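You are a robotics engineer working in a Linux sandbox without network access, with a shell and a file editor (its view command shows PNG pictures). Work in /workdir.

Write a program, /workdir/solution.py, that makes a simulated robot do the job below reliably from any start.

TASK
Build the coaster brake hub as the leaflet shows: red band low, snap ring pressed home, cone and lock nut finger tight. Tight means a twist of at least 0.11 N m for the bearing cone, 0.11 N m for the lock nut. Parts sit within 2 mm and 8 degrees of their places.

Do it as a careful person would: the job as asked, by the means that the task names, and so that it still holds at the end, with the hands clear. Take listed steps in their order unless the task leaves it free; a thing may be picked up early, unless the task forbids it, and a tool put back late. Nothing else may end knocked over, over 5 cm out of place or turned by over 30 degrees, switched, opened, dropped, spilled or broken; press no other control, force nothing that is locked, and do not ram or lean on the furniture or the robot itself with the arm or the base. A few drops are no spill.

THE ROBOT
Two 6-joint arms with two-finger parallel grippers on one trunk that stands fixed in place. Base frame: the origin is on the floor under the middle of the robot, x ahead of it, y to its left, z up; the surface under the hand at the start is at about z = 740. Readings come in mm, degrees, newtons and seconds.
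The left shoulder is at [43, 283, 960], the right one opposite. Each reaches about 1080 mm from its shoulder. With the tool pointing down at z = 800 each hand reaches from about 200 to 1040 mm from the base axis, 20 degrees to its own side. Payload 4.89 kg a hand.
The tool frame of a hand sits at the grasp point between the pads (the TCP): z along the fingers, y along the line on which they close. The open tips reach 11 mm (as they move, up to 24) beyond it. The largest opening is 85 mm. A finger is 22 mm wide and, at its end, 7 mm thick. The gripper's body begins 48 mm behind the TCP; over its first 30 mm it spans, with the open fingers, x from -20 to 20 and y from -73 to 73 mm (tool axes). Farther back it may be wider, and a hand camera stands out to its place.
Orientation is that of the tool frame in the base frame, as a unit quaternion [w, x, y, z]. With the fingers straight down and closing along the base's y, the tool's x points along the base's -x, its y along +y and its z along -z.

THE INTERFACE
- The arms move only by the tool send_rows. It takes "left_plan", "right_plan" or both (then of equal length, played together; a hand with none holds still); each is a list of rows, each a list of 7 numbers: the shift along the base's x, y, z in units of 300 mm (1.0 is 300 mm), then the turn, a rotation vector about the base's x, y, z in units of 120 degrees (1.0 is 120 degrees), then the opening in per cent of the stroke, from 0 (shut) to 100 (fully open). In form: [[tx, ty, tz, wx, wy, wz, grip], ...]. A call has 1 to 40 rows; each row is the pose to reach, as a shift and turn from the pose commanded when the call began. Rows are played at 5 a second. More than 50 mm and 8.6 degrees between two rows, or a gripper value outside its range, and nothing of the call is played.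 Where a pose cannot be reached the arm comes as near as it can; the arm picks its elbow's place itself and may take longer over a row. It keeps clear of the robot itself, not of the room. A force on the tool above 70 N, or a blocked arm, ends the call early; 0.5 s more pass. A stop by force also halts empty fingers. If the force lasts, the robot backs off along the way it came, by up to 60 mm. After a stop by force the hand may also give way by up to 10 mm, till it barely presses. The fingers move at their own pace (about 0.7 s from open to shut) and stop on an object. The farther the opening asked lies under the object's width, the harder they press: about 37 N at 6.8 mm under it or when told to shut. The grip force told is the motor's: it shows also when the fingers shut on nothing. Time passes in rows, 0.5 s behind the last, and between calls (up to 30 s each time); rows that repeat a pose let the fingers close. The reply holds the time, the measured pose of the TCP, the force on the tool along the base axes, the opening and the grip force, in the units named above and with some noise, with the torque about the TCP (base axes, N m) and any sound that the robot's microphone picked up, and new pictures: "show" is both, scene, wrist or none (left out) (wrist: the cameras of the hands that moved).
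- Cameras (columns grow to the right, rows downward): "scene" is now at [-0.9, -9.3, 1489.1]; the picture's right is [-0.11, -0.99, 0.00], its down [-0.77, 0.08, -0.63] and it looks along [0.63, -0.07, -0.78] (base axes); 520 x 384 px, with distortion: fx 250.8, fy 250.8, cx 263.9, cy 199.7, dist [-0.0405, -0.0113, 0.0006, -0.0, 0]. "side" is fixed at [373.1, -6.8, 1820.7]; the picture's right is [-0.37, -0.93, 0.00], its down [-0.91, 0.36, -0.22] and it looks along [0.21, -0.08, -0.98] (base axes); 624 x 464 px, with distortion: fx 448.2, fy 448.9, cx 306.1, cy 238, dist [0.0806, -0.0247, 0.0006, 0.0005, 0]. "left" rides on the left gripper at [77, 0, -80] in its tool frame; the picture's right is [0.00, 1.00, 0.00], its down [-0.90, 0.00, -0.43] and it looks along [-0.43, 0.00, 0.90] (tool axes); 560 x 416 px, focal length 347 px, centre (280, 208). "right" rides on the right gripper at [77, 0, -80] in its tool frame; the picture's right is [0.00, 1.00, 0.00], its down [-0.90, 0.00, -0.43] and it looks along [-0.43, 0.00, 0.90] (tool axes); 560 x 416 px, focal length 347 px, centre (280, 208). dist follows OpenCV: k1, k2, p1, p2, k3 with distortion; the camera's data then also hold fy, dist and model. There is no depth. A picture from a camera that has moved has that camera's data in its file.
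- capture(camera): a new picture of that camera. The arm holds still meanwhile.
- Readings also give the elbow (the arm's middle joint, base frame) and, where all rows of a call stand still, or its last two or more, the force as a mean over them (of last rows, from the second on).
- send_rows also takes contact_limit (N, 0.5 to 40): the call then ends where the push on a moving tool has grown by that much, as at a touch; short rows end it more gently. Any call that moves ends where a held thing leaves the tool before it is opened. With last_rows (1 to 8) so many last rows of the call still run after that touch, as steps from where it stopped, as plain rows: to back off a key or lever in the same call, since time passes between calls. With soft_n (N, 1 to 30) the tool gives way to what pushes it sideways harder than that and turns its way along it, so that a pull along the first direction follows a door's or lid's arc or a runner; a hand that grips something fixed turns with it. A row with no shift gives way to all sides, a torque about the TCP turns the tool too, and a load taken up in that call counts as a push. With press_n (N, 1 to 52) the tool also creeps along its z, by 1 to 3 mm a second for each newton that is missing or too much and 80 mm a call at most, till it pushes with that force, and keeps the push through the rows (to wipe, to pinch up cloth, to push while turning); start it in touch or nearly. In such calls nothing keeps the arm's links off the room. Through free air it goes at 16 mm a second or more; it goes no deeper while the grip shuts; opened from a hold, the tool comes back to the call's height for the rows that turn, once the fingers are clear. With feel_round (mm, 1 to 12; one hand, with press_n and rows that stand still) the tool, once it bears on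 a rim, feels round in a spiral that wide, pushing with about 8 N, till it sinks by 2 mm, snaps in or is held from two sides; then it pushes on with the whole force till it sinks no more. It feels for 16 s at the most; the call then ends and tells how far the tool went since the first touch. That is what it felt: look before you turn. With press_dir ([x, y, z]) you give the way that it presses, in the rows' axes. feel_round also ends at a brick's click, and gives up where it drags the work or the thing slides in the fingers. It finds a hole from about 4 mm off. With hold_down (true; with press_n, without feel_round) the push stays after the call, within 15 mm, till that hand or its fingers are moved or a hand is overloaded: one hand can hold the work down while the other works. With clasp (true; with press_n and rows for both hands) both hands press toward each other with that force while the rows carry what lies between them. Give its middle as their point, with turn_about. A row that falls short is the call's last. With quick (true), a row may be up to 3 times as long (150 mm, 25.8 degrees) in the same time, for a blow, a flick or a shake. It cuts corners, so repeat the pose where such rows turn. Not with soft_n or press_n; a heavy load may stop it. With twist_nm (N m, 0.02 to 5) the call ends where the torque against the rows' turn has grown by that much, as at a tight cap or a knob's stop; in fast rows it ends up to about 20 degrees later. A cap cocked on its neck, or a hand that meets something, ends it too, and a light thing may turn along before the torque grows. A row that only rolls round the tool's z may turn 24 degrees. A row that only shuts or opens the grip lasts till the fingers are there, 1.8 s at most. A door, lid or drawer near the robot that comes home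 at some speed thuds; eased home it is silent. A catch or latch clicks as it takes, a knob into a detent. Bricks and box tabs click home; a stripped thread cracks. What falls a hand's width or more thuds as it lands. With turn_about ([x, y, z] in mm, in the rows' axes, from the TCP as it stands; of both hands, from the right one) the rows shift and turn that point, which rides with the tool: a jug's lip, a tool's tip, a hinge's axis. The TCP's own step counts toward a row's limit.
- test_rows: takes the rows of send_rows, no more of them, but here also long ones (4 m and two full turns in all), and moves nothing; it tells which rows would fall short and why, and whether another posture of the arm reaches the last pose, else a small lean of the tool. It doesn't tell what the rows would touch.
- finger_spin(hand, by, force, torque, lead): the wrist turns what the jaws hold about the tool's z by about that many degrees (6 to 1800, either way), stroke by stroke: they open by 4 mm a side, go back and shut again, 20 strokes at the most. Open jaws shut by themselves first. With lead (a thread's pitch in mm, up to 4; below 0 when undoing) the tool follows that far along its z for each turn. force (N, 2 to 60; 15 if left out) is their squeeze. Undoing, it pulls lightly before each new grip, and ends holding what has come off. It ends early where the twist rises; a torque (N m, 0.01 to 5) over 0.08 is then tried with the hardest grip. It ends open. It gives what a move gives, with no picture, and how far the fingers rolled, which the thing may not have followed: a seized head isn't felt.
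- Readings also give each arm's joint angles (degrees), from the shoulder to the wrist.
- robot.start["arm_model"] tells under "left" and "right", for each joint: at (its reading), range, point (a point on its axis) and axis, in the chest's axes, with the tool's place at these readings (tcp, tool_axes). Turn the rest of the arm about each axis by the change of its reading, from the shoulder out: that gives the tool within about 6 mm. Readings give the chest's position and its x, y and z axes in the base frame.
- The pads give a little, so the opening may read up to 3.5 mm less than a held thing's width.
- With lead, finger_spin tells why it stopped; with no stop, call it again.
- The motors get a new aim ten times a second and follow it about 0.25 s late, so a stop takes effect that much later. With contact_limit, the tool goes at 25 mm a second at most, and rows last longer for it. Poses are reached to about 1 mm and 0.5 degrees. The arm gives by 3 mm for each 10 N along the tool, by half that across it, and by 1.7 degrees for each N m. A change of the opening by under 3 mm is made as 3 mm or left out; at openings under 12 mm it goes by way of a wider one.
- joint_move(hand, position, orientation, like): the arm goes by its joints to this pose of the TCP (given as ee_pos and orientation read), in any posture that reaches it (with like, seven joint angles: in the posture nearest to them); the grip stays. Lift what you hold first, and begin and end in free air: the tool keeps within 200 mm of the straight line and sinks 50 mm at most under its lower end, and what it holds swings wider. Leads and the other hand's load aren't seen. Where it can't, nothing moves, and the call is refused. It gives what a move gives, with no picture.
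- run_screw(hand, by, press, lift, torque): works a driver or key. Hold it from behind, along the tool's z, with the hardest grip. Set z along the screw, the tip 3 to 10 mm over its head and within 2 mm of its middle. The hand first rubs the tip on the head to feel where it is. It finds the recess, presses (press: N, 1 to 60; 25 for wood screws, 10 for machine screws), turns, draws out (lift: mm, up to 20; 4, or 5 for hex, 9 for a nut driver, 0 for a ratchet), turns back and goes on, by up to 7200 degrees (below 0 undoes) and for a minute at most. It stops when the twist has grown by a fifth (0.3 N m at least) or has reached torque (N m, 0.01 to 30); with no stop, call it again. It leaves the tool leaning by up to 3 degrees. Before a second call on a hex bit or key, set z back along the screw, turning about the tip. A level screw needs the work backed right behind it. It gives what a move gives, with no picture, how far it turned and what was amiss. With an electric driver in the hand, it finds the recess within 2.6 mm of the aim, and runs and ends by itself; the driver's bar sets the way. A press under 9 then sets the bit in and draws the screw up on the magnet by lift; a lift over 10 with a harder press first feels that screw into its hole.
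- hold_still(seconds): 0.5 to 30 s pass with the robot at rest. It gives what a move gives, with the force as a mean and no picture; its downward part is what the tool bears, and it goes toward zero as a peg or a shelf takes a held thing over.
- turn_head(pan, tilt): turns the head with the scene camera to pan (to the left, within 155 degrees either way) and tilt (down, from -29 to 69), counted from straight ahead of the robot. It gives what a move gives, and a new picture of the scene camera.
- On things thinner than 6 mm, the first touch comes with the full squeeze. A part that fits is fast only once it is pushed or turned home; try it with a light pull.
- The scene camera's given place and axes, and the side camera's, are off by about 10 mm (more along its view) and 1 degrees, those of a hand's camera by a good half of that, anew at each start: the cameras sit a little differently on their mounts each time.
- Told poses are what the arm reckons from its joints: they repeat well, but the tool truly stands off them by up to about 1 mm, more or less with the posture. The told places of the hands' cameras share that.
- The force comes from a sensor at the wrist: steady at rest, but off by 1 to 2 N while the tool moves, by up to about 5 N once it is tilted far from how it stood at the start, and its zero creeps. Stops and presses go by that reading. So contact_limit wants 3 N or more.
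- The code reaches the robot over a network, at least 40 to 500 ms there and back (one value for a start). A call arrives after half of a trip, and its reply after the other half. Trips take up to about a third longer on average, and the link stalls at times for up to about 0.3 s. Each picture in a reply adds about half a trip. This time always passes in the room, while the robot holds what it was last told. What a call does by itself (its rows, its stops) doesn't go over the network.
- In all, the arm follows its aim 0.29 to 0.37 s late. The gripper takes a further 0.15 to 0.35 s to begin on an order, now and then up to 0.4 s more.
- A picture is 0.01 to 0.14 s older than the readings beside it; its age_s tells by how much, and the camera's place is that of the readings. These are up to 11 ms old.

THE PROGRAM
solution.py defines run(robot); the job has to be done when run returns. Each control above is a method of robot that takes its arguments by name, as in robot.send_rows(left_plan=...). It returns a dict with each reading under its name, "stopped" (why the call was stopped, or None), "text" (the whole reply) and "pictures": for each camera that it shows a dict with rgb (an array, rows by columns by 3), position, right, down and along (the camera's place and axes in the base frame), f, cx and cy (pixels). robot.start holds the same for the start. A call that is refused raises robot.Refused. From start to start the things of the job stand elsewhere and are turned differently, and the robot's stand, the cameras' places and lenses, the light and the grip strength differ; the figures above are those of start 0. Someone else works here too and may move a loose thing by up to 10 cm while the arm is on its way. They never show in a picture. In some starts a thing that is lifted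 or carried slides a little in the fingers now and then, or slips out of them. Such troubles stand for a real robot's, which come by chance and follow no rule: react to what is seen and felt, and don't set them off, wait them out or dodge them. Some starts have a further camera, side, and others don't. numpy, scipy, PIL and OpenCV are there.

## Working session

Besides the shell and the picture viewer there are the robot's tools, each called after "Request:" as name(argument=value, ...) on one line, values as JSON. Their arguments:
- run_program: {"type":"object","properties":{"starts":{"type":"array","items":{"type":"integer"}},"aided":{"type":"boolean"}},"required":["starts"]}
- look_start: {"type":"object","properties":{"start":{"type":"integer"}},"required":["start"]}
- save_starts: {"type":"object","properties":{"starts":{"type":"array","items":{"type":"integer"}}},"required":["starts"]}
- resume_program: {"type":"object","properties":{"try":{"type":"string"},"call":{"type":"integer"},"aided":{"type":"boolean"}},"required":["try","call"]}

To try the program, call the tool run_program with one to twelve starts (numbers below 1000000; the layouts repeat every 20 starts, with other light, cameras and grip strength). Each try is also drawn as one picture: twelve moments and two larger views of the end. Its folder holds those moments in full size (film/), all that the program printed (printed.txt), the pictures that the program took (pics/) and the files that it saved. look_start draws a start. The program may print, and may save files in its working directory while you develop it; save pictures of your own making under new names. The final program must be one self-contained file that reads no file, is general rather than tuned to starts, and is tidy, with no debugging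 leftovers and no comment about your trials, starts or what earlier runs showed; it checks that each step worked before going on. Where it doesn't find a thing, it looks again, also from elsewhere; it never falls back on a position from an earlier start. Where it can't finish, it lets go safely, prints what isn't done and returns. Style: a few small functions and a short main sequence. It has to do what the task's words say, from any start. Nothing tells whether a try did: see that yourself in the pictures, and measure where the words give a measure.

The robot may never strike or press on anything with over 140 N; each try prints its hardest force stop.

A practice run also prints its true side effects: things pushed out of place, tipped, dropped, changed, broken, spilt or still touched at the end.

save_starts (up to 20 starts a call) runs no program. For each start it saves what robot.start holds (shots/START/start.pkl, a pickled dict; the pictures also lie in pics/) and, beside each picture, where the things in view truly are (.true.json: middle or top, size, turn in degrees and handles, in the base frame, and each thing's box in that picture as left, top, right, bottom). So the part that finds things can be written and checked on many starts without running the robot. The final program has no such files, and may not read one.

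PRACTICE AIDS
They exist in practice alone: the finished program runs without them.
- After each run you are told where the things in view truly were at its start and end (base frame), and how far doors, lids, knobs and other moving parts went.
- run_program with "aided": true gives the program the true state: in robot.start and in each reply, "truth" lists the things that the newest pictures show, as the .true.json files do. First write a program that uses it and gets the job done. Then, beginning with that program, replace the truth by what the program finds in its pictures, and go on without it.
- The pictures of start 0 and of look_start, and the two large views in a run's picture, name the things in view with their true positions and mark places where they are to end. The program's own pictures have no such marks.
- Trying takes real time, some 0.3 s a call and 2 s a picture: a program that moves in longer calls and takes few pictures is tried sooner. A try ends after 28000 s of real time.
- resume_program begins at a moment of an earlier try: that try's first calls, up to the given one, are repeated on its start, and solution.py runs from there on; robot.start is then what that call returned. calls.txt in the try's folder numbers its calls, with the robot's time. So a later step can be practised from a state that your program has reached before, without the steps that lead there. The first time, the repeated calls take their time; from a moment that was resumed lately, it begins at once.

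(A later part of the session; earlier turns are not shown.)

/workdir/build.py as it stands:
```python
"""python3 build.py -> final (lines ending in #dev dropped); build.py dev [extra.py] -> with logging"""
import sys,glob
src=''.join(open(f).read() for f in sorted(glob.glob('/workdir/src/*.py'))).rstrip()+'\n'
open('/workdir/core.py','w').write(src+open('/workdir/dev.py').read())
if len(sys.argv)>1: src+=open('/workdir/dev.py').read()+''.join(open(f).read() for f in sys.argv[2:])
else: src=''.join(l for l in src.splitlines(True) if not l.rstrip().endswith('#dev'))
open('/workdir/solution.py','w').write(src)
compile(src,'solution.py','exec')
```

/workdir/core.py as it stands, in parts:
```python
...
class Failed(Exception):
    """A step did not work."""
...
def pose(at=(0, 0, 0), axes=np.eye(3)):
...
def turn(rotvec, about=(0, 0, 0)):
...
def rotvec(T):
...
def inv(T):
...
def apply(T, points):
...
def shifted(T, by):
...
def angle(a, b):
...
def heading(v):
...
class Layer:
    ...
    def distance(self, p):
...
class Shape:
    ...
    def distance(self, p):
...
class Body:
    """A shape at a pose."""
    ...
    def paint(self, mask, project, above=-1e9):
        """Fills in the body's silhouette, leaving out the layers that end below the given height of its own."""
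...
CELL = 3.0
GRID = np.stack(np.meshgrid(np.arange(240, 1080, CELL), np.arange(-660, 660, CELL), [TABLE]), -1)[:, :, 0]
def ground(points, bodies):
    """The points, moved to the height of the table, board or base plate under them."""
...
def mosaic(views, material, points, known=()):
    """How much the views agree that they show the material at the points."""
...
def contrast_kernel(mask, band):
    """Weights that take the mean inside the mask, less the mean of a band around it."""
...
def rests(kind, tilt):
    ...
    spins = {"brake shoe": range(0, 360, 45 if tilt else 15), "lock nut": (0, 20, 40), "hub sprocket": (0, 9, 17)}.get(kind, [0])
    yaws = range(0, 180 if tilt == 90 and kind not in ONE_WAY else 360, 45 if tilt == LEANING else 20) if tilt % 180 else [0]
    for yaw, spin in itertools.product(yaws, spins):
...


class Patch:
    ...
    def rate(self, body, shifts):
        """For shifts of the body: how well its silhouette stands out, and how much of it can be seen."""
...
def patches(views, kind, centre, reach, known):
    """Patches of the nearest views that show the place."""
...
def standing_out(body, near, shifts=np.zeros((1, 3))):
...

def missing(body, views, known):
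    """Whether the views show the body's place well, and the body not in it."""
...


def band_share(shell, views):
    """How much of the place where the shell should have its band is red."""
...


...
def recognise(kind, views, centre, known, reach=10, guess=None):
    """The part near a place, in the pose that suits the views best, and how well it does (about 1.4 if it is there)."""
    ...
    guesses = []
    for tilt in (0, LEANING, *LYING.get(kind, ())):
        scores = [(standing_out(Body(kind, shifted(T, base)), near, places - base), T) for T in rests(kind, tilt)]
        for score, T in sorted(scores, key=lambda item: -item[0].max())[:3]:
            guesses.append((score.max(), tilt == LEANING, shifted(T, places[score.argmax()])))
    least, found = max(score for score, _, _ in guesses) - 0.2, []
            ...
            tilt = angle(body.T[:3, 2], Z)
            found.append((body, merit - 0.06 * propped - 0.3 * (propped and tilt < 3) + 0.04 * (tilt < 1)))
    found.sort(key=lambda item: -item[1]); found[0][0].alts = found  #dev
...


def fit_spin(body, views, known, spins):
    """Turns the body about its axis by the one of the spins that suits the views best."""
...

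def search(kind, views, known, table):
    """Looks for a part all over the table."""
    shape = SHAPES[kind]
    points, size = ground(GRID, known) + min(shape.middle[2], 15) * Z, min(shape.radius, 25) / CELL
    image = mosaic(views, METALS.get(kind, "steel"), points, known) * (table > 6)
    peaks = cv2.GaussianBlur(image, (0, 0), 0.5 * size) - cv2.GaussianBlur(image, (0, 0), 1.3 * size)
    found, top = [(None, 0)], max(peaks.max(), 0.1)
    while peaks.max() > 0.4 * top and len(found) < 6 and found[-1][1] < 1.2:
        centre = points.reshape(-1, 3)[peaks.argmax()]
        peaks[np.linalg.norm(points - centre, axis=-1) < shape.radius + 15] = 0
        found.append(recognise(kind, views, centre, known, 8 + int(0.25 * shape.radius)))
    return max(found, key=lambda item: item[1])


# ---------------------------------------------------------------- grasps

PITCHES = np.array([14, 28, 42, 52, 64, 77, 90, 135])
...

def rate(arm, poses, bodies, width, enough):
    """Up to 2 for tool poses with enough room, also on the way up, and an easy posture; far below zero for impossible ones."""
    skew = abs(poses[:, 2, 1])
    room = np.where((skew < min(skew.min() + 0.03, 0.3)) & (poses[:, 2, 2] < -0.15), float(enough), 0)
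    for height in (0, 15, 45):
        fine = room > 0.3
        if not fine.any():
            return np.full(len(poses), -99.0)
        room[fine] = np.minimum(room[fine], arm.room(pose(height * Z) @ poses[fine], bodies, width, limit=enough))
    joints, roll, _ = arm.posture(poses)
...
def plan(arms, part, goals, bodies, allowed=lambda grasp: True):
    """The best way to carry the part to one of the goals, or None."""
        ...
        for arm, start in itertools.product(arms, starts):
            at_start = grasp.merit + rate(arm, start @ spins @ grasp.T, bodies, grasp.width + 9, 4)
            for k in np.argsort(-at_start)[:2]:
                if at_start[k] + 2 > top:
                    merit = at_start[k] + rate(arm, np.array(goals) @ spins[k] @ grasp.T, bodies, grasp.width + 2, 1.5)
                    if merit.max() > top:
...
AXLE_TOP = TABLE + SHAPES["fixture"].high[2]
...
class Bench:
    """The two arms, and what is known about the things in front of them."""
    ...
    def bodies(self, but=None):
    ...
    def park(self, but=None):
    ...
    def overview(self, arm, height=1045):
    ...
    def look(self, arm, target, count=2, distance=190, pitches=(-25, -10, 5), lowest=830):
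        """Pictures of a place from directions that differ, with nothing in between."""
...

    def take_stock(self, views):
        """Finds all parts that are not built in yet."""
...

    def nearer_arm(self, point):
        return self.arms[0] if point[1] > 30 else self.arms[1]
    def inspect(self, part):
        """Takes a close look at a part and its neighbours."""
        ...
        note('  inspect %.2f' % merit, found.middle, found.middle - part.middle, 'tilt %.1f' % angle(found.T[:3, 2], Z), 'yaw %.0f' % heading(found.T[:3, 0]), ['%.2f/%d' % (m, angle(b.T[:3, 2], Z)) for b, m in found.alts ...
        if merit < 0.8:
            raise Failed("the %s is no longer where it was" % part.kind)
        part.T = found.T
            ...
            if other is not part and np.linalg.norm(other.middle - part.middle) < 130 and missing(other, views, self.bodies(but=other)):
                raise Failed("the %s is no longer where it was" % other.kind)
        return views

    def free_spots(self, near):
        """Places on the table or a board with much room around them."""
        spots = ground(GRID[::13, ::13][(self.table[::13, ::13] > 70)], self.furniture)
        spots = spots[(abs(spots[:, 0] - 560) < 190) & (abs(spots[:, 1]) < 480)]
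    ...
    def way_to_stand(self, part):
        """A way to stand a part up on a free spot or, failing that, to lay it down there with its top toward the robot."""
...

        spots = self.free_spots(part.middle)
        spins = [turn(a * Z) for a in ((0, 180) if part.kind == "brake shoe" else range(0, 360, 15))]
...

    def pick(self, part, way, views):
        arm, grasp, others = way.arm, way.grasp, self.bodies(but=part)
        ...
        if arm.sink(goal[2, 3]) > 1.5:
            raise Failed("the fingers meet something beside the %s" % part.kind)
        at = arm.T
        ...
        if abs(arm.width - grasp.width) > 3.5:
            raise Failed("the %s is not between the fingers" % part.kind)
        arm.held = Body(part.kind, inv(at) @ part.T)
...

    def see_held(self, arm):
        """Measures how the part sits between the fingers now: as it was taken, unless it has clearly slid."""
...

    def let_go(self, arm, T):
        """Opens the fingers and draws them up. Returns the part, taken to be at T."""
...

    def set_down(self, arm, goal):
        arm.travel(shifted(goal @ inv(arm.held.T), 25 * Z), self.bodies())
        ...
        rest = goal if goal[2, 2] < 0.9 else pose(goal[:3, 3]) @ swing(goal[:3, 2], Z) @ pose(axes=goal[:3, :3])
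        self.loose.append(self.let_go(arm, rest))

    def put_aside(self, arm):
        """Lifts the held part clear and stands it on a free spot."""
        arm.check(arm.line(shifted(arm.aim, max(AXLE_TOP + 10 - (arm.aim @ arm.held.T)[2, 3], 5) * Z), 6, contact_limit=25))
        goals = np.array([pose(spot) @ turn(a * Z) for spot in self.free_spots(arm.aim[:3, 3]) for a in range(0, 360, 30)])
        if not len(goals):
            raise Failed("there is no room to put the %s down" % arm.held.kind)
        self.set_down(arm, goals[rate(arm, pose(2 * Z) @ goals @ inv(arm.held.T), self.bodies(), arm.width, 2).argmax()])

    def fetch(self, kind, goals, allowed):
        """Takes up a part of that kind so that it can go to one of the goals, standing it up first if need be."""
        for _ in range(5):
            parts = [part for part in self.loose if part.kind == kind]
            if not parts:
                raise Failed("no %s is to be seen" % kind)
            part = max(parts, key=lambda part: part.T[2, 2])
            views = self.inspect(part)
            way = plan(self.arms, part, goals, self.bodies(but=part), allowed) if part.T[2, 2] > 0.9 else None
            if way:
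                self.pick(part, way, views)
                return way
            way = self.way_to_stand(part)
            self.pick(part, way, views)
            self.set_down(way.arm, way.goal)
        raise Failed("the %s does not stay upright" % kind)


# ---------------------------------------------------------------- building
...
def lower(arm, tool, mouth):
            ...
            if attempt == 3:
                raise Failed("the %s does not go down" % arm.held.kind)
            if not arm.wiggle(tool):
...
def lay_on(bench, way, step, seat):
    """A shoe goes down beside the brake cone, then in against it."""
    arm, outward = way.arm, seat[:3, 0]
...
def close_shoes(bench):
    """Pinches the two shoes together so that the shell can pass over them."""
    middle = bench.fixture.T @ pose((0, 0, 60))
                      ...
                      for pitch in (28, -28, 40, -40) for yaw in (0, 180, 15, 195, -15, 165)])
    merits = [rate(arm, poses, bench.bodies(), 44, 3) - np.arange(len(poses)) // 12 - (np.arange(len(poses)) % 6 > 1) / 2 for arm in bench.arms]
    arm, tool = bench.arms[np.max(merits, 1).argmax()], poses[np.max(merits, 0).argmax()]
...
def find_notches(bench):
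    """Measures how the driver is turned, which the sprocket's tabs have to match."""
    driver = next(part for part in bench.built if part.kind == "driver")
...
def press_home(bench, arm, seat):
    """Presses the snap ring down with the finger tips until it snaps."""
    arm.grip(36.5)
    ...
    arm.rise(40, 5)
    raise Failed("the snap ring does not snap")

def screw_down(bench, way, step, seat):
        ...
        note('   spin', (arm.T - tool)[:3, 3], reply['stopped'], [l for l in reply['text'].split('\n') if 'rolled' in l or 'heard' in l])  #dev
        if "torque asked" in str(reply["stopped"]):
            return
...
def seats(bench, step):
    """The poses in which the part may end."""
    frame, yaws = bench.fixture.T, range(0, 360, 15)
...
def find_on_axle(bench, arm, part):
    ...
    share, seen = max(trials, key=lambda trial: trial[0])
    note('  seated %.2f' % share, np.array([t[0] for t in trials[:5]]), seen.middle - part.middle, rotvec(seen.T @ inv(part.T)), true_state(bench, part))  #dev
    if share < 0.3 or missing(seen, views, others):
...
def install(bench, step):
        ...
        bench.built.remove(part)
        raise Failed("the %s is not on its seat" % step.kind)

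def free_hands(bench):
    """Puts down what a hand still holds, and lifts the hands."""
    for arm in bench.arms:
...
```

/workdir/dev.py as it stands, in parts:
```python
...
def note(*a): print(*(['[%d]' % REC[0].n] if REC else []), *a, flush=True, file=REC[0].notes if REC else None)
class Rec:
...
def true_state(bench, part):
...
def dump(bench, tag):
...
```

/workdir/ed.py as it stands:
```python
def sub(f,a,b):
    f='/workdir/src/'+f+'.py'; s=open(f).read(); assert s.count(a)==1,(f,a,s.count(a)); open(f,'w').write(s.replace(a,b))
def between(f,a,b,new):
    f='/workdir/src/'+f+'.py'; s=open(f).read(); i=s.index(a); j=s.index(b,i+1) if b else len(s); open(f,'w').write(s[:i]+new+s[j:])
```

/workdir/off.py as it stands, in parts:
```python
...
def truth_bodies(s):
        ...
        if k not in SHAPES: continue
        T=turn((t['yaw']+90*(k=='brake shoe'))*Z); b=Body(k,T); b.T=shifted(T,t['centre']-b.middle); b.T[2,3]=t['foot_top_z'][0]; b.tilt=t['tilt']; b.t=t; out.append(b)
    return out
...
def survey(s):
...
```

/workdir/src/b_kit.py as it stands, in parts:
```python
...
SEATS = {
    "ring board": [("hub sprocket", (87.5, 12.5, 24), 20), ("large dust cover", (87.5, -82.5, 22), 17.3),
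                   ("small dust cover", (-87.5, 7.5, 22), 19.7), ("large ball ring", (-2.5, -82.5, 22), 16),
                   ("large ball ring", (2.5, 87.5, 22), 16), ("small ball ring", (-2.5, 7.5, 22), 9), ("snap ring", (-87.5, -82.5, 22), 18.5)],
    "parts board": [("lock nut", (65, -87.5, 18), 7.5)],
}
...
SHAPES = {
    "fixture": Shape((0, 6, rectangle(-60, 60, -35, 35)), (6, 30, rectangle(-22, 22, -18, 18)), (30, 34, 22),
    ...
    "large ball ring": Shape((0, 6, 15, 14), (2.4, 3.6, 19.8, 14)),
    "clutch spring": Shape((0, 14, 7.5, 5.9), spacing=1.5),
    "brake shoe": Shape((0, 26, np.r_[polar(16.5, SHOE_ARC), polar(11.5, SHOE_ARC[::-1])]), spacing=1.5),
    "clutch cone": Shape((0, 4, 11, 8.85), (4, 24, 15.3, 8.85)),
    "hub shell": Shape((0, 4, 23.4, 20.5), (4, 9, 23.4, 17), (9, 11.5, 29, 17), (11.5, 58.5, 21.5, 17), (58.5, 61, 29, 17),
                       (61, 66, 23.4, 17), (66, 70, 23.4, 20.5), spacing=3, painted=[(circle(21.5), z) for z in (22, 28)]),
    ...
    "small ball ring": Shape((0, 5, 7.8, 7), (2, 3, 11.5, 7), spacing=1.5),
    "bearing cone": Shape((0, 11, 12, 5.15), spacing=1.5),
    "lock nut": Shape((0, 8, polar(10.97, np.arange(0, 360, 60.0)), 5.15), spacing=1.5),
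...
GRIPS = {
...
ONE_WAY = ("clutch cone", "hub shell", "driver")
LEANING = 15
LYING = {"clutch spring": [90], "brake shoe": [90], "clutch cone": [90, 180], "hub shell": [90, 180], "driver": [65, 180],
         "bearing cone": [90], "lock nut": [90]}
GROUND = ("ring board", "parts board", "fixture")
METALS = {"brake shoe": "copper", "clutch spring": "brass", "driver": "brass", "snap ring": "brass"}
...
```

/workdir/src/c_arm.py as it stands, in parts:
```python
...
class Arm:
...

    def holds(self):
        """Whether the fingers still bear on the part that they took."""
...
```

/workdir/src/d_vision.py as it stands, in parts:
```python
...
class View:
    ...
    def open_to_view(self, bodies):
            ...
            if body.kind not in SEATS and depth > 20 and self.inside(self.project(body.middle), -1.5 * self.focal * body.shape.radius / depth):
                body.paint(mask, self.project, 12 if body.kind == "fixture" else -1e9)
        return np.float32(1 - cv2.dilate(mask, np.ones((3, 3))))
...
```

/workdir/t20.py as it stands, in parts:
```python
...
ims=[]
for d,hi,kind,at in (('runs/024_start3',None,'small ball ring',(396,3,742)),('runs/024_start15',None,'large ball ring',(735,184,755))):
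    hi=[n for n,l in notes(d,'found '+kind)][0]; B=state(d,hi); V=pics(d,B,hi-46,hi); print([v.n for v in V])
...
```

View /workdir/v/m.png

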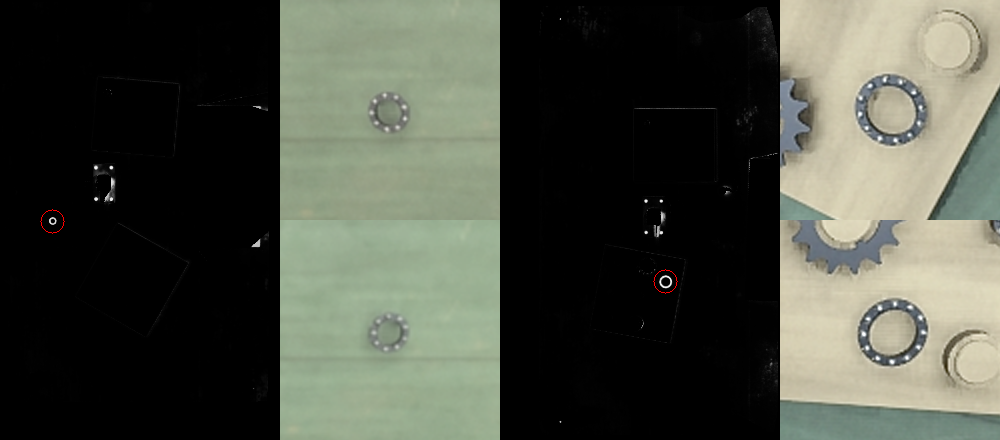

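```bash
cd /workdir && python3 - <<'E'
from ed import *
sub('d_vision','12 if body.kind == "fixture" else -1e9','6.5 if body.kind == "fixture" else -1e9')
sub('b_kit','LEANING = 15\n','')
sub('b_kit','GROUND = (','LEANING = {kind: [15, 35] if shape.high[2] < 0.3 * shape.high[0] * 2 else [15] for kind, shape in SHAPES.items()}\nGROUND = (')
sub('b_kit','shape.high[2] < 0.3 * shape.high[0] * 2','shape.high[2] < 0.5 * shape.high[0]')
sub('e_find','45 if tilt == LEANING else 20','45 if tilt in LEANING[kind] else 20')
between('e_find','def missing(','def band_share(','''def evidence(body, views, known):
    """How well the views show the body's place, and how well the body stands out there."""
    near = patches(views, body.kind, body.middle, 3, known)
    if not near:
        return 0, 0
    shifts = np.array([(x, y, 0) for x in range(-3, 4) for y in range(-3, 4)])
    return sum(patch.rate(body, shifts)[1][24] for patch in near), standing_out(body, near, shifts).max()


def missing(body, views, known):
    seen, contrast = evidence(body, views, known)
    body.last = (seen, contrast)  #dev
    return seen > 0.7 and contrast < 0.2


''')
sub('e_find','for tilt in (0, LEANING, *LYING.get(kind, ())):','for tilt in (0, *LEANING[kind], *LYING.get(kind, ())):')
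sub('e_find','tilt == LEANING, shifted','tilt in LEANING[kind], shifted')
sub('e_find','+ 0.04 * (tilt < 1)))','+ 0.08 * (tilt < 1) + 0.04 * (T is guess)))')
between('e_find','def search(',None,'''def search(kind, views, known, table):
    """Looks for a part all over the table."""
    shape = SHAPES[kind]
    points, size = ground(GRID, known) + min(shape.middle[2], 15) * Z, min(shape.radius, 25) / CELL
    image = mosaic(views, METALS.get(kind, "steel"), points, known) * (table > 6)
    peaks = cv2.GaussianBlur(image, (0, 0), 0.5 * size) - cv2.GaussianBlur(image, (0, 0), 1.3 * size)
    if len(LEANING[kind]) > 1:
        outline = Body(kind, np.eye(4)).paint(np.zeros((31, 31), np.uint8), lambda p: p[:, :2] / CELL + 15)
        peaks = np.maximum(peaks, cv2.filter2D(image, -1, contrast_kernel(outline, 2)))
    found, top = [(None, 0)], max(peaks.max(), 0.1)
    while peaks.max() > 0.25 * top and len(found) < 9 and found[-1][1] < 1.2:
        centre = points.reshape(-1, 3)[peaks.argmax()]
        peaks[np.linalg.norm(points - centre, axis=-1) < shape.radius + 12] = 0
        found.append(recognise(kind, views, centre, known, 8 + int(0.25 * shape.radius)))
    return max(found, key=lambda item: item[1])
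''')
# plan: closed fingers reach farther than open ones
sub('f_plan','''def rate(arm, poses, bodies, width, enough):
    """Up to 2 for tool poses with enough room, also on the way up, and an easy posture; far below zero for impossible ones."""''','''def rate(arm, poses, bodies, width, enough):
    """Up to 2 for tool poses with enough room, for the fingers to open and on the way up, and with an easy posture.
    Far below zero for impossible ones."""''')
sub('f_plan','''    for height in (0, 15, 45):
        fine''','''    for height, opening in ((0, width + 2 * enough), (0, width), (15, width + 2 * enough), (45, width + 2 * enough)):
        fine''')
sub('f_plan','poses[fine], bodies, width, limit=enough))','poses[fine], bodies, opening, limit=enough))')
sub('f_plan','grasp.width + 9, 4)','grasp.width, 4.5)')
sub('f_plan','grasp.width + 2, 1.5)','grasp.width, 1.5)')
sub('h_job','bench.bodies(), 44, 3)','bench.bodies(), 38, 3)')
# bench
between('g_bench','    def take_stock(','    def nearer_arm(','''    def lacking(self):
        """The kinds of the parts that are neither built in nor known to lie somewhere, the largest first."""
        kinds = [step.kind for step in STEPS[len(self.built):]]
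        for part in self.loose:
            kinds.remove(part.kind)
        return sorted(kinds, key=lambda kind: -SHAPES[kind].radius)

    def take_stock(self, views):
        """Finds the parts that are not built in yet: where they were last seen, on their seats, or anywhere."""
        self.loose = [part for part in self.loose if not missing(part, views, self.bodies(but=part))]
        for board in self.furniture[:2]:
            for kind, seat, _ in SEATS[board.kind]:
                part = Body(kind, board.T @ pose(seat))
                if kind in self.lacking() and evidence(part, views, self.bodies())[1] > 0.4:
                    self.loose.append(part)
                note('  seat', kind, np.array(evidence(part, views, self.bodies(but=part))))  #dev
        for kind in self.lacking():
            part, merit = search(kind, views, self.bodies(), self.table)
            if merit > 0.9:
                self.loose.append(part)
            note('  found', kind, '%.2f' % merit, *((part.middle, 'tilt %.0f' % angle(part.T[:3, 2], Z)) if part else ()))  #dev

    def on_axle(self, part):
        return np.linalg.norm((part.middle - self.fixture.T[:3, 3])[:2]) < 18

    def lose(self, part):
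        self.loose.remove(part)
        raise Failed("the %s is no longer where it was" % part.kind)

''')
sub('g_bench','''        if merit < 0.8:
            raise Failed("the %s is no longer where it was" % part.kind)''','''        if merit < 0.85:
            self.lose(part)''')
sub('g_bench','''                raise Failed("the %s is no longer where it was" % other.kind)
        return views
''','''                self.lose(other)
''')
sub('g_bench','''    def free_spots(self, near):
        """Places on the table or a board with much room around them."""
''','''    def free_spots(self, kind, near):
        """Places to put a part down: its free pedestals, or else places on the table or a board with much room around them."""
        spots = [apply(self.furniture[0].T, seat) for name, seat, _ in SEATS["ring board"] if name == kind]
        spots = [spot for spot in spots if all(part.distance(spot[None])[0] > 40 for part in self.loose)]
        if spots:
            return spots
''')
sub('g_bench','self.free_spots(part.middle)','self.free_spots(part.kind, part.middle)')
between('g_bench','    def pick(','    def see_held(','''    def pick(self, part, way):
        arm, grasp, others = way.arm, way.grasp, self.bodies(but=part)
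        note('  plan', arm.side, 'pitch', grasp.pitch, 'side', grasp.side, 'held', way.held[:3, 3], 'yaws %.0f %.0f' % (heading(-(way.start @ inv(way.held))[:3, 0]), heading(-(way.goal @ inv(way.held))[:3, 0])), 'tilts %.0f %.0f' % tuple(angle((T @ inv(way.held))[:3, 2], -Z) for T in (way.start, way.goal)), way.goal[:3, 3])  #dev
        self.park(but=arm)
        arm.grip(grasp.width + 9)
        part.T = way.start
        arm.travel(shifted(part.T @ inv(way.held), 40 * Z), self.bodies())
        view = arm.photo()
        if missing(part, [view], others):
            self.lose(part)
        share = fit(part, [view], freedom([0.7, 0.7, 0], [0, 0, 1]), others, (5, 3, 2, 1.5))
        note('  hover %.2f' % share, np.array(part.last), (part.T - way.start)[:3, 3])  #dev
        goal = part.T @ inv(way.held)
        arm.go(shifted(goal, 25 * Z))
        if arm.sink(goal[2, 3] + 3) > 1.5 or arm.sink(goal[2, 3] - 0.2, 0.8, 5) > 1.7:
            raise Failed("the fingers meet something beside the %s" % part.kind)
        at = arm.T
        arm.grip(grasp.width - 8)
        note('  grip', arm.width, (at - goal)[:3, 3], arm.force)  #dev
        if abs(arm.width - grasp.width) > 3.5:
            raise Failed("the %s is not between the fingers" % part.kind)
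        arm.held = Body(part.kind, inv(at) @ part.T)
        arm.held.T = shifted(arm.held.T, (way.held - arm.held.T)[1, 3] * Y)
        self.loose.remove(part)
        self.lift(arm, 40)

    def lift(self, arm, least):
        """Raises the held part straight up, and right off the axle if it is on that."""
        part = Body(arm.held.kind, arm.aim @ arm.held.T)
        by = max(AXLE_TOP + 12 - part.T[2, 3], least) if self.on_axle(part) else least
        arm.check(arm.line(shifted(arm.aim, by * Z), 5, contact_limit=25))

''')
between('g_bench','    def put_aside(',None,'''    def put_aside(self, arm):
        """Lifts the held part clear and stands it on a free spot."""
        self.lift(arm, 5)
        goals = np.array([pose(spot) @ turn(a * Z) for spot in self.free_spots(arm.held.kind, arm.aim[:3, 3]) for a in range(0, 360, 30)])
        if not len(goals):
            raise Failed("there is no room to put the %s down" % arm.held.kind)
        self.set_down(arm, goals[rate(arm, pose(2 * Z) @ goals @ inv(arm.held.T), self.bodies(), arm.width, 2).argmax()])

    def fetch(self, kind, goals, allowed):
        """Takes up a part of that kind so that it can go to one of the goals, standing it up first if need be."""
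        for _ in range(5):
            parts = [part for part in self.loose if part.kind == kind]
            if not parts:
                raise Failed("no %s is to be seen" % kind)
            part = max(parts, key=lambda part: part.T[2, 2] + 3 * self.on_axle(part))
            if not self.on_axle(part):
                self.inspect(part)
            way = plan(self.arms, part, goals, self.bodies(but=part), allowed) if part.T[2, 2] > 0.9 else None
            if way:
                self.pick(part, way)
                return way
            way = self.way_to_stand(part)
            self.pick(part, way)
            self.set_down(way.arm, way.goal)
        raise Failed("the %s does not stay upright" % kind)
''')
E
cat > src/h_job.py <<'E'


# ---------------------------------------------------------------- building

def over_axle(bench, arm, goal, outward=0.0):
    """Carries the part over the axle and measures it. Returns the tool pose that has it upright at the goal."""
    arm.travel(shifted(goal @ inv(arm.held.T), (AXLE_TOP + 12 - goal[2, 3]) * Z + outward * goal[:3, 0]), bench.bodies())
    bench.see_held(arm)
    tool = goal @ inv(arm.held.T)
    if arm.room([shifted(tool, 1.5 * Z)], bench.bodies(), arm.width)[0] < 0:
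        raise Failed("the %s has slid too far in the fingers" % arm.held.kind)
    return tool


def sink_in(arm, tool, height, slack, step=4.0, push=8):
    """Lowers the held part to within the slack of a height, feeling for the way in wherever it is held up."""
    for spin in (0, 3.5, -3.5, 0):
        free = arm.force[2]
        gap = arm.sink(height, step, push)
        if gap < slack / 2 or gap < slack and (step > 1 or arm.force[2] < free + 1.2):
            return
        if arm.wiggle(turn(spin * Z, (tool @ arm.held.T)[:3, 3]) @ tool) and arm.T[2, 3] < height + slack:
            return
    raise Failed("the %s does not go down" % arm.held.kind)


def slide_on(bench, arm, step, goal):
    """For a part that the fingers follow down the axle; it is lined up again where its tight fit begins."""
    tool = over_axle(bench, arm, goal)
    arm.go(shifted(tool, (AXLE_TOP + 4 - goal[2, 3]) * Z), 10)
    for height in (step.mouth, -1) if step.mouth else (-1,):
        arm.settle(tool)
        sink_in(arm, tool, tool[2, 3] + height, 3)


def drop_in(bench, arm, step, goal):
    """For a ring that the fingers cannot follow to its seat: it is let go just inside the fit."""
    tool = over_axle(bench, arm, goal)
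    arm.go(shifted(tool, (AXLE_TOP + 4 - goal[2, 3]) * Z), 10)
    sink_in(arm, tool, tool[2, 3] + step.mouth, 3)
    arm.settle(tool)
    sink_in(arm, tool, tool[2, 3] - 0.3, 1.4, 0.7, 4)


def lay_on(bench, arm, step, goal):
    """A shoe goes down beside the brake cone, then in against it."""
    outward = goal[:3, 0]
    tool = over_axle(bench, arm, goal, 6)
    arm.go(shifted(tool, 6 * outward + 25 * Z), 20)
    arm.go(shifted(tool, 2 * outward + 14 * Z), 4)
    arm.settle(shifted(tool, 2 * outward))
    arm.sink(tool[2, 3] + 2)
    arm.line(shifted(arm.aim, -4 * outward), 0.7, contact_limit=4)
    note('   in', bool(arm.reply['stopped']), (arm.T - tool)[:3, 3], arm.force)  #dev
    if abs(arm.sink(tool[2, 3] - 2, 0.7, 5) - 2) > 2:
        raise Failed("the %s does not sit down" % step.kind)


def close_shoes(bench):
    """Pinches the two shoes together so that the shell can pass over them."""
    middle = bench.fixture.T @ pose((0, 0, 60))
    poses = np.array([middle @ hand_pose((0, 0, 0), yaw, pitch) @ pose((-4 * np.sign(pitch), 0, 5 - tip_reach(33)))
                      for pitch in (28, -28, 40, -40) for yaw in (0, 180, 15, 195, -15, 165)])
    order = np.arange(len(poses))
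    merits = [rate(arm, poses, bench.bodies(), 38, 3) - order // 12 - (order % 6 > 1) / 2 for arm in bench.arms]
    arm, tool = bench.arms[np.max(merits, 1).argmax()], poses[np.max(merits, 0).argmax()]
    note('  pinch', arm.side, np.max(merits), np.max(merits, 0).argmax())  #dev
    bench.park(but=arm)
    arm.grip(46)
    arm.travel(shifted(tool, 30 * Z), bench.bodies())
    arm.sink(tool[2, 3])
    arm.settle(tool)
    arm.grip(31)
    note('  pinched', arm.width, arm.force)  #dev
    arm.grip(46)
    arm.rise(40)


def find_notches(bench):
    """Measures how the driver is turned, which the sprocket's tabs have to match."""
    driver = next(part for part in bench.built if part.kind == "driver")
    views = bench.look(bench.nearer_arm(driver.middle), driver.middle + 20 * Z, 3, 150, (-20, -5, 10))
    seen = Body(driver.kind, driver.T)
    fit_spin(seen, views, bench.bodies(but=driver), range(0, 120, 8))
    driver.T = driver.T @ turn(heading((inv(driver.T) @ seen.T)[:3, 0]) * Z)


def astride(bench, arm, part, height, width):
    """Brings the finger tips, pointing straight down, over the part. Returns the tool pose that has them at a height of it."""
    tool = hand_pose(part.T[:3, 3] + (height + tip_reach(width)) * Z, heading(-arm.aim[:3, 0]))
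    if np.linalg.norm((arm.aim - tool)[:2, 3]) > 12 or arm.posture(tool[None])[0][0] < 0:
        tool = hand_pose(tool[:3, 3], -15 * arm.sign)
        arm.travel(shifted(tool, (AXLE_TOP + 40 - tool[2, 3]) * Z), bench.bodies())
    arm.go(shifted(tool, max(arm.aim[2, 3] - tool[2, 3], 5) * Z), 10)
    return tool


def touch_top(bench, arm, part, width):
    """Sets the finger tips on top of the part. Returns the tool pose that they have there if the part is on its seat."""
    tool = astride(bench, arm, part, part.shape.high[2], width)
    arm.sink(tool[2, 3] + 10)
    arm.grip(width)
    arm.settle(tool)
    arm.sink(tool[2, 3] - 2, 0.45, 4)
    note('   top %.1f' % (arm.T - tool)[2, 3])  #dev
    return tool


def tamp(bench, arm, part, width=None, slack=1.3):
    """Feels whether a ring lies as low as it should, and coaxes it down with the finger tips if not."""
    tool = touch_top(bench, arm, part, width or 2 * part.shape.high[0] * 0.64)
    for _ in range(4):
        if arm.T[2, 3] < tool[2, 3] - 1.4:
            break
        if arm.T[2, 3] < tool[2, 3] + slack:
            return
        if not arm.wiggle(tool):
            break
        arm.sink(tool[2, 3] - 2, 0.45, 4)
    raise Failed("the %s does not lie on its seat" % part.kind)


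def press_home(bench, arm, part):
    """Presses the snap ring down with the finger tips until it snaps."""
    tamp(bench, arm, part, 36.5, 2.8)
    for force in (15, 30, 42, 52):
        arm.play([arm.aim] * 10, press_n=force)
        note('   press', force, arm.T[:3, 3] - part.T[:3, 3] - (3.5 + tip_reach(36.5)) * Z, arm.force, arm.width, 'heard' in arm.reply['text'])  #dev
        if "snap" in arm.reply["text"] or "click" in arm.reply["text"]:
            return
    raise Failed("the snap ring does not snap")


def tighten(bench, arm, part):
    """Turns the part down its thread until two tries in a row meet the torque, and feels that it has reached its seat."""
    width, tight = GRIPS[part.kind][0][0], 0
    arm.grip(width + 12)
    for _ in range(8):
        tool = astride(bench, arm, part, 3.2, width)
        if arm.sink(tool[2, 3], 2) > 2:
            raise Failed("the fingers meet something beside the %s" % part.kind)
        arm.settle(tool)
        reply = arm.spin(by=900, force=15, torque=0.2, lead=1.0)
        note('   spin', (arm.T - tool)[:3, 3], arm.width, reply['stopped'], [l for l in reply['text'].split('\n') if 'rolled' in l or 'heard' in l])  #dev
        if arm.width < width + 3:
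            raise Failed("the %s is not between the fingers" % part.kind)
        tight = tight + 1 if "torque asked" in str(reply["stopped"]) else 0
        if tight == 2:
            arm.rise(16, 4)
            if abs((touch_top(bench, arm, part, 14) - arm.T)[2, 3]) < 1.2:
                return
            break
    raise Failed("the %s does not get tight on its seat" % part.kind)


class Step:
    """A part and the height of its seat over the table; how it is put on, how far above the seat it is let go, and how far
    above that its tight fit begins; what has to be done first, and what then."""

    def __init__(self, kind, height, put=slide_on, above=0.0, mouth=0, first=None, then=None):
        self.kind, self.height, self.put, self.above, self.mouth, self.first, self.then = kind, height, put, above, mouth, first, then


STEPS = [
    Step("large dust cover", 34, mouth=13),
    Step("large ball ring", 38, mouth=9),
    Step("clutch spring", 56),
    Step("brake shoe", 45, lay_on),
    Step("brake shoe", 45, lay_on),
    Step("clutch cone", 67, mouth=7),
    Step("hub shell", 38.5, mouth=33, first=close_shoes),
    Step("large ball ring", 104, drop_in, 2.5, 5, then=tamp),
    Step("driver", 83.5),
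    Step("small dust cover", 113, mouth=13),
    Step("hub sprocket", 116.3, mouth=10, first=find_notches),
    Step("snap ring", 119.5, drop_in, 2.3, 5, then=press_home),
    Step("small ball ring", 120.7, drop_in, 2.7, 4, then=tamp),
    Step("bearing cone", 126.5, above=5.5, then=tighten),
    Step("lock nut", 137.7, above=7.3, then=tighten),
]


def seats(bench, step):
    """The poses in which the part may end."""
    frame, yaws = bench.fixture.T, range(0, 360, 15)
    if step.kind == "brake shoe":
        taken = [part.T[:3, 0] @ frame[:3, 1] for part in bench.built if part.kind == step.kind]
        yaws = [yaw for yaw in (90, -90) if all(yaw * side < 0 for side in taken)]
    if step.kind == "hub sprocket":
        driver = next(part for part in bench.built if part.kind == "driver")
        yaws = heading((inv(frame) @ driver.T)[:3, 0]) + np.array([0, 120, 240])
    return [frame @ pose(step.height * Z) @ turn(yaw * Z) for yaw in yaws]


def find_on_axle(bench, arm, part):
    """Looks for the part on its seat and on the axle above it. Returns it as seen, or None."""
    others, trials = bench.bodies(but=part), []
    views = bench.look(arm, part.middle, 2, 160, (-5, 10, 25))
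    for lift in np.arange(0, AXLE_TOP - part.T[2, 3], 4):
        seen, free = Body(part.kind, shifted(part.T, lift * Z)), 2 if lift else 0.7
        trials.append((fit(seen, views, freedom([1.5, 1.5, free], [2 * free, 2 * free, 4]), others) - 0.08 * bool(lift), seen))
        if lift > 6 and trials[0][0] > 0.45:
            break
    share, seen = max(trials, key=lambda trial: trial[0])
    note('  seated %.2f' % share, np.array([t[0] for t in trials[:5]]), seen.middle - part.middle, rotvec(seen.T @ inv(part.T)), np.array(evidence(seen, views, others)), true_state(bench, part))  #dev
    return seen if share > 0.3 and not missing(seen, views, others) else None


def near_seat(seen, seat, above=0.0):
    off = (seen.T - seat)[:3, 3]
    return np.hypot(*off[:2]) < 3 and -3 < off[2] < above + 3 and angle(seen.T[:3, 2], Z) < 7


def install(bench, step):
    """Puts the step's part on, unless it is there already, finishes it, and checks that it is on its seat."""
    arm = bench.nearer_arm(bench.fixture.T[:3, 3])
    there = [(part, seat) for part in bench.loose for seat in seats(bench, step) if part.kind == step.kind and near_seat(part, seat, step.above)]
    if there:
        seat = min(there, key=lambda pair: np.linalg.norm(pair[0].T - pair[1]))[1]
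        bench.loose.remove(there[0][0])
        bench.park(but=arm)
    else:
        if step.first and not any(map(bench.on_axle, bench.loose)):
            step.first(bench)
        goals = [shifted(seat, step.above * Z) for seat in seats(bench, step)]
        way = bench.fetch(step.kind, goals, lambda grasp: grasp.pitch == grasp.side == 0 if step.then is tighten else abs(grasp.pitch) < 45)
        arm, seat = way.arm, shifted(way.goal, -step.above * Z)
        step.put(bench, arm, step, way.goal)
        bench.let_go(arm)
    part = Body(step.kind, seat)
    if step.then:
        step.then(bench, arm, part)
        arm.rise(5, 5)
        arm.grip(arm.width + 8)
        arm.rise(40)
    bench.built.append(part)
    for arm in (arm, bench.arms[arm is bench.arms[0]]):
        seen = find_on_axle(bench, arm, part)
        if seen and near_seat(seen, seat):
            return
    bench.built.remove(part)
    raise Failed("the %s is not on its seat" % step.kind)


def free_hands(bench):
    """Puts down what a hand still holds, and lifts the hands."""
    for arm in bench.arms:
        arm.play([arm.aim] * 3)
        if arm.holds():
            bench.put_aside(arm)
        arm.held = None
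        if arm.aim[2, 3] < 1000:
            arm.grip(arm.width + 6)
            arm.rise(45, 6)


def recover(bench, step, height):
    """Frees the hands and finds everything anew, also what has stayed on the axle."""
    free_hands(bench)
    bench.loose = [part for part in bench.loose if not bench.on_axle(part)]
    places = [Body(step.kind, seat) for seat in seats(bench, step)[:2 if step.kind == "brake shoe" else 1]]
    bench.furniture += places
    try:
        bench.take_stock(bench.overview(bench.arms[0], height) + bench.overview(bench.arms[1], height))
    finally:
        del bench.furniture[-len(places):]
    for place in places:
        seen = step.kind in bench.lacking() and find_on_axle(bench, bench.nearer_arm(place.middle), place)
        if seen:
            bench.loose.append(seen)


def complete(bench, step):
    """Tries a step until it has worked. Returns whether it has."""
    for attempt in range(7):
        try:
            if attempt:
                recover(bench, step, 1045 if attempt % 2 else 980)
            dump(bench, '%02d' % len(bench.built)); note('STEP', len(bench.built), step.kind, 't=%.0f' % max(a.reply['time_s'] for a in bench.arms))  #dev
            install(bench, step)
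            return True
        except Failed as trouble:
            print("Trouble with the %s: %s." % (step.kind, trouble))
            note("TROUBLE", trouble)  #dev
    return False


def run(robot):
    robot = Rec(robot)  #dev
    bench = Bench(robot)
    bench.survey()
    finish(bench)


def finish(bench):
    while len(bench.built) < len(STEPS) and complete(bench, STEPS[len(bench.built)]):
        pass
    free_hands(bench)
    bench.park()
E
python3 - <<'E'
from ed import *
sub('c_arm','''    def holds(self):''','''    def spin(self, **options):
        reply = self.read(self.robot.finger_spin(hand=self.side, **options))
        self.aim, self.opening, self.astray = self.T, self.width, True
        return reply

    def holds(self):''')
between('g_bench','    def let_go(','    def set_down(','''    def let_go(self, arm):
        """Opens the fingers and draws them up."""
        arm.held = None
        arm.grip(arm.width + 8)
        arm.rise(15, 4)
        arm.rise(25)

''')
sub('g_bench','''        self.loose.append(self.let_go(arm, rest))''','''        self.loose.append(Body(arm.held.kind, rest))
        self.let_go(arm)''')
E
python3 build.py dev && cat fake.py | head -50
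```

```text
"""kinematic stand-in: catches crashes before a real try"""
import sys,pickle,os,numpy as np,runpy
from scipy.spatial.transform import Rotation as Rt
class Fake:
    class Refused(Exception): pass
    def __init__(s):
        s.start=pickle.load(open('/workdir/shots/0/start.pkl','rb')); s.r=dict(s.start); s.r['text']=''; s.r['stopped']=None; s.r['truth']=[]
    def rot(s,side): w,x,y,z=s.r[side+'_orientation']; return Rt.from_quat([x,y,z,w])
    def send_rows(s,**k):
        for side in ('left','right'):
            if side+'_plan' in k:
                P=np.array(k[side+'_plan']); D=np.diff(np.r_[np.zeros((1,7)),P],axis=0)
                assert len(P)<=40 and np.linalg.norm(D[:,:3],axis=1).max()*300<=50
                r=P[-1]; s.r[side+'_ee_pos']=list(np.array(s.r[side+'_ee_pos'])+300*r[:3]); x,y,z,w=(Rt.from_rotvec(r[3:6]*120,degrees=True)*s.rot(side)).as_quat()
                s.r[side+'_orientation']=[w,x,y,z]; s.r[side+'_width']=r[6]*.85
        return dict(s.r)
    def capture(s,camera):
        if camera not in ('left','right'): return dict(s.r,pictures={camera:s.start['pictures']['scene']})
        R=s.rot(camera).as_matrix(); C=R@np.array([[0,1,0],[-.9025,0,-.4307],[-.4307,0,.9025]]).T
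        return dict(s.r,pictures={camera:dict(rgb=np.full((416,560,3),100,np.uint8),f=347.,cx=280,cy=208,position=s.r[camera+'_ee_pos']+R@[77,0,-80],right=C[:,0],down=C[:,1],along=C[:,2])})
    def __getattr__(s,n): return lambda **k: dict(s.r)
os.makedirs('/tmp/fake',exist_ok=True); os.chdir('/tmp/fake')
runpy.run_path('/workdir/solution.py')['run'](Fake())
```

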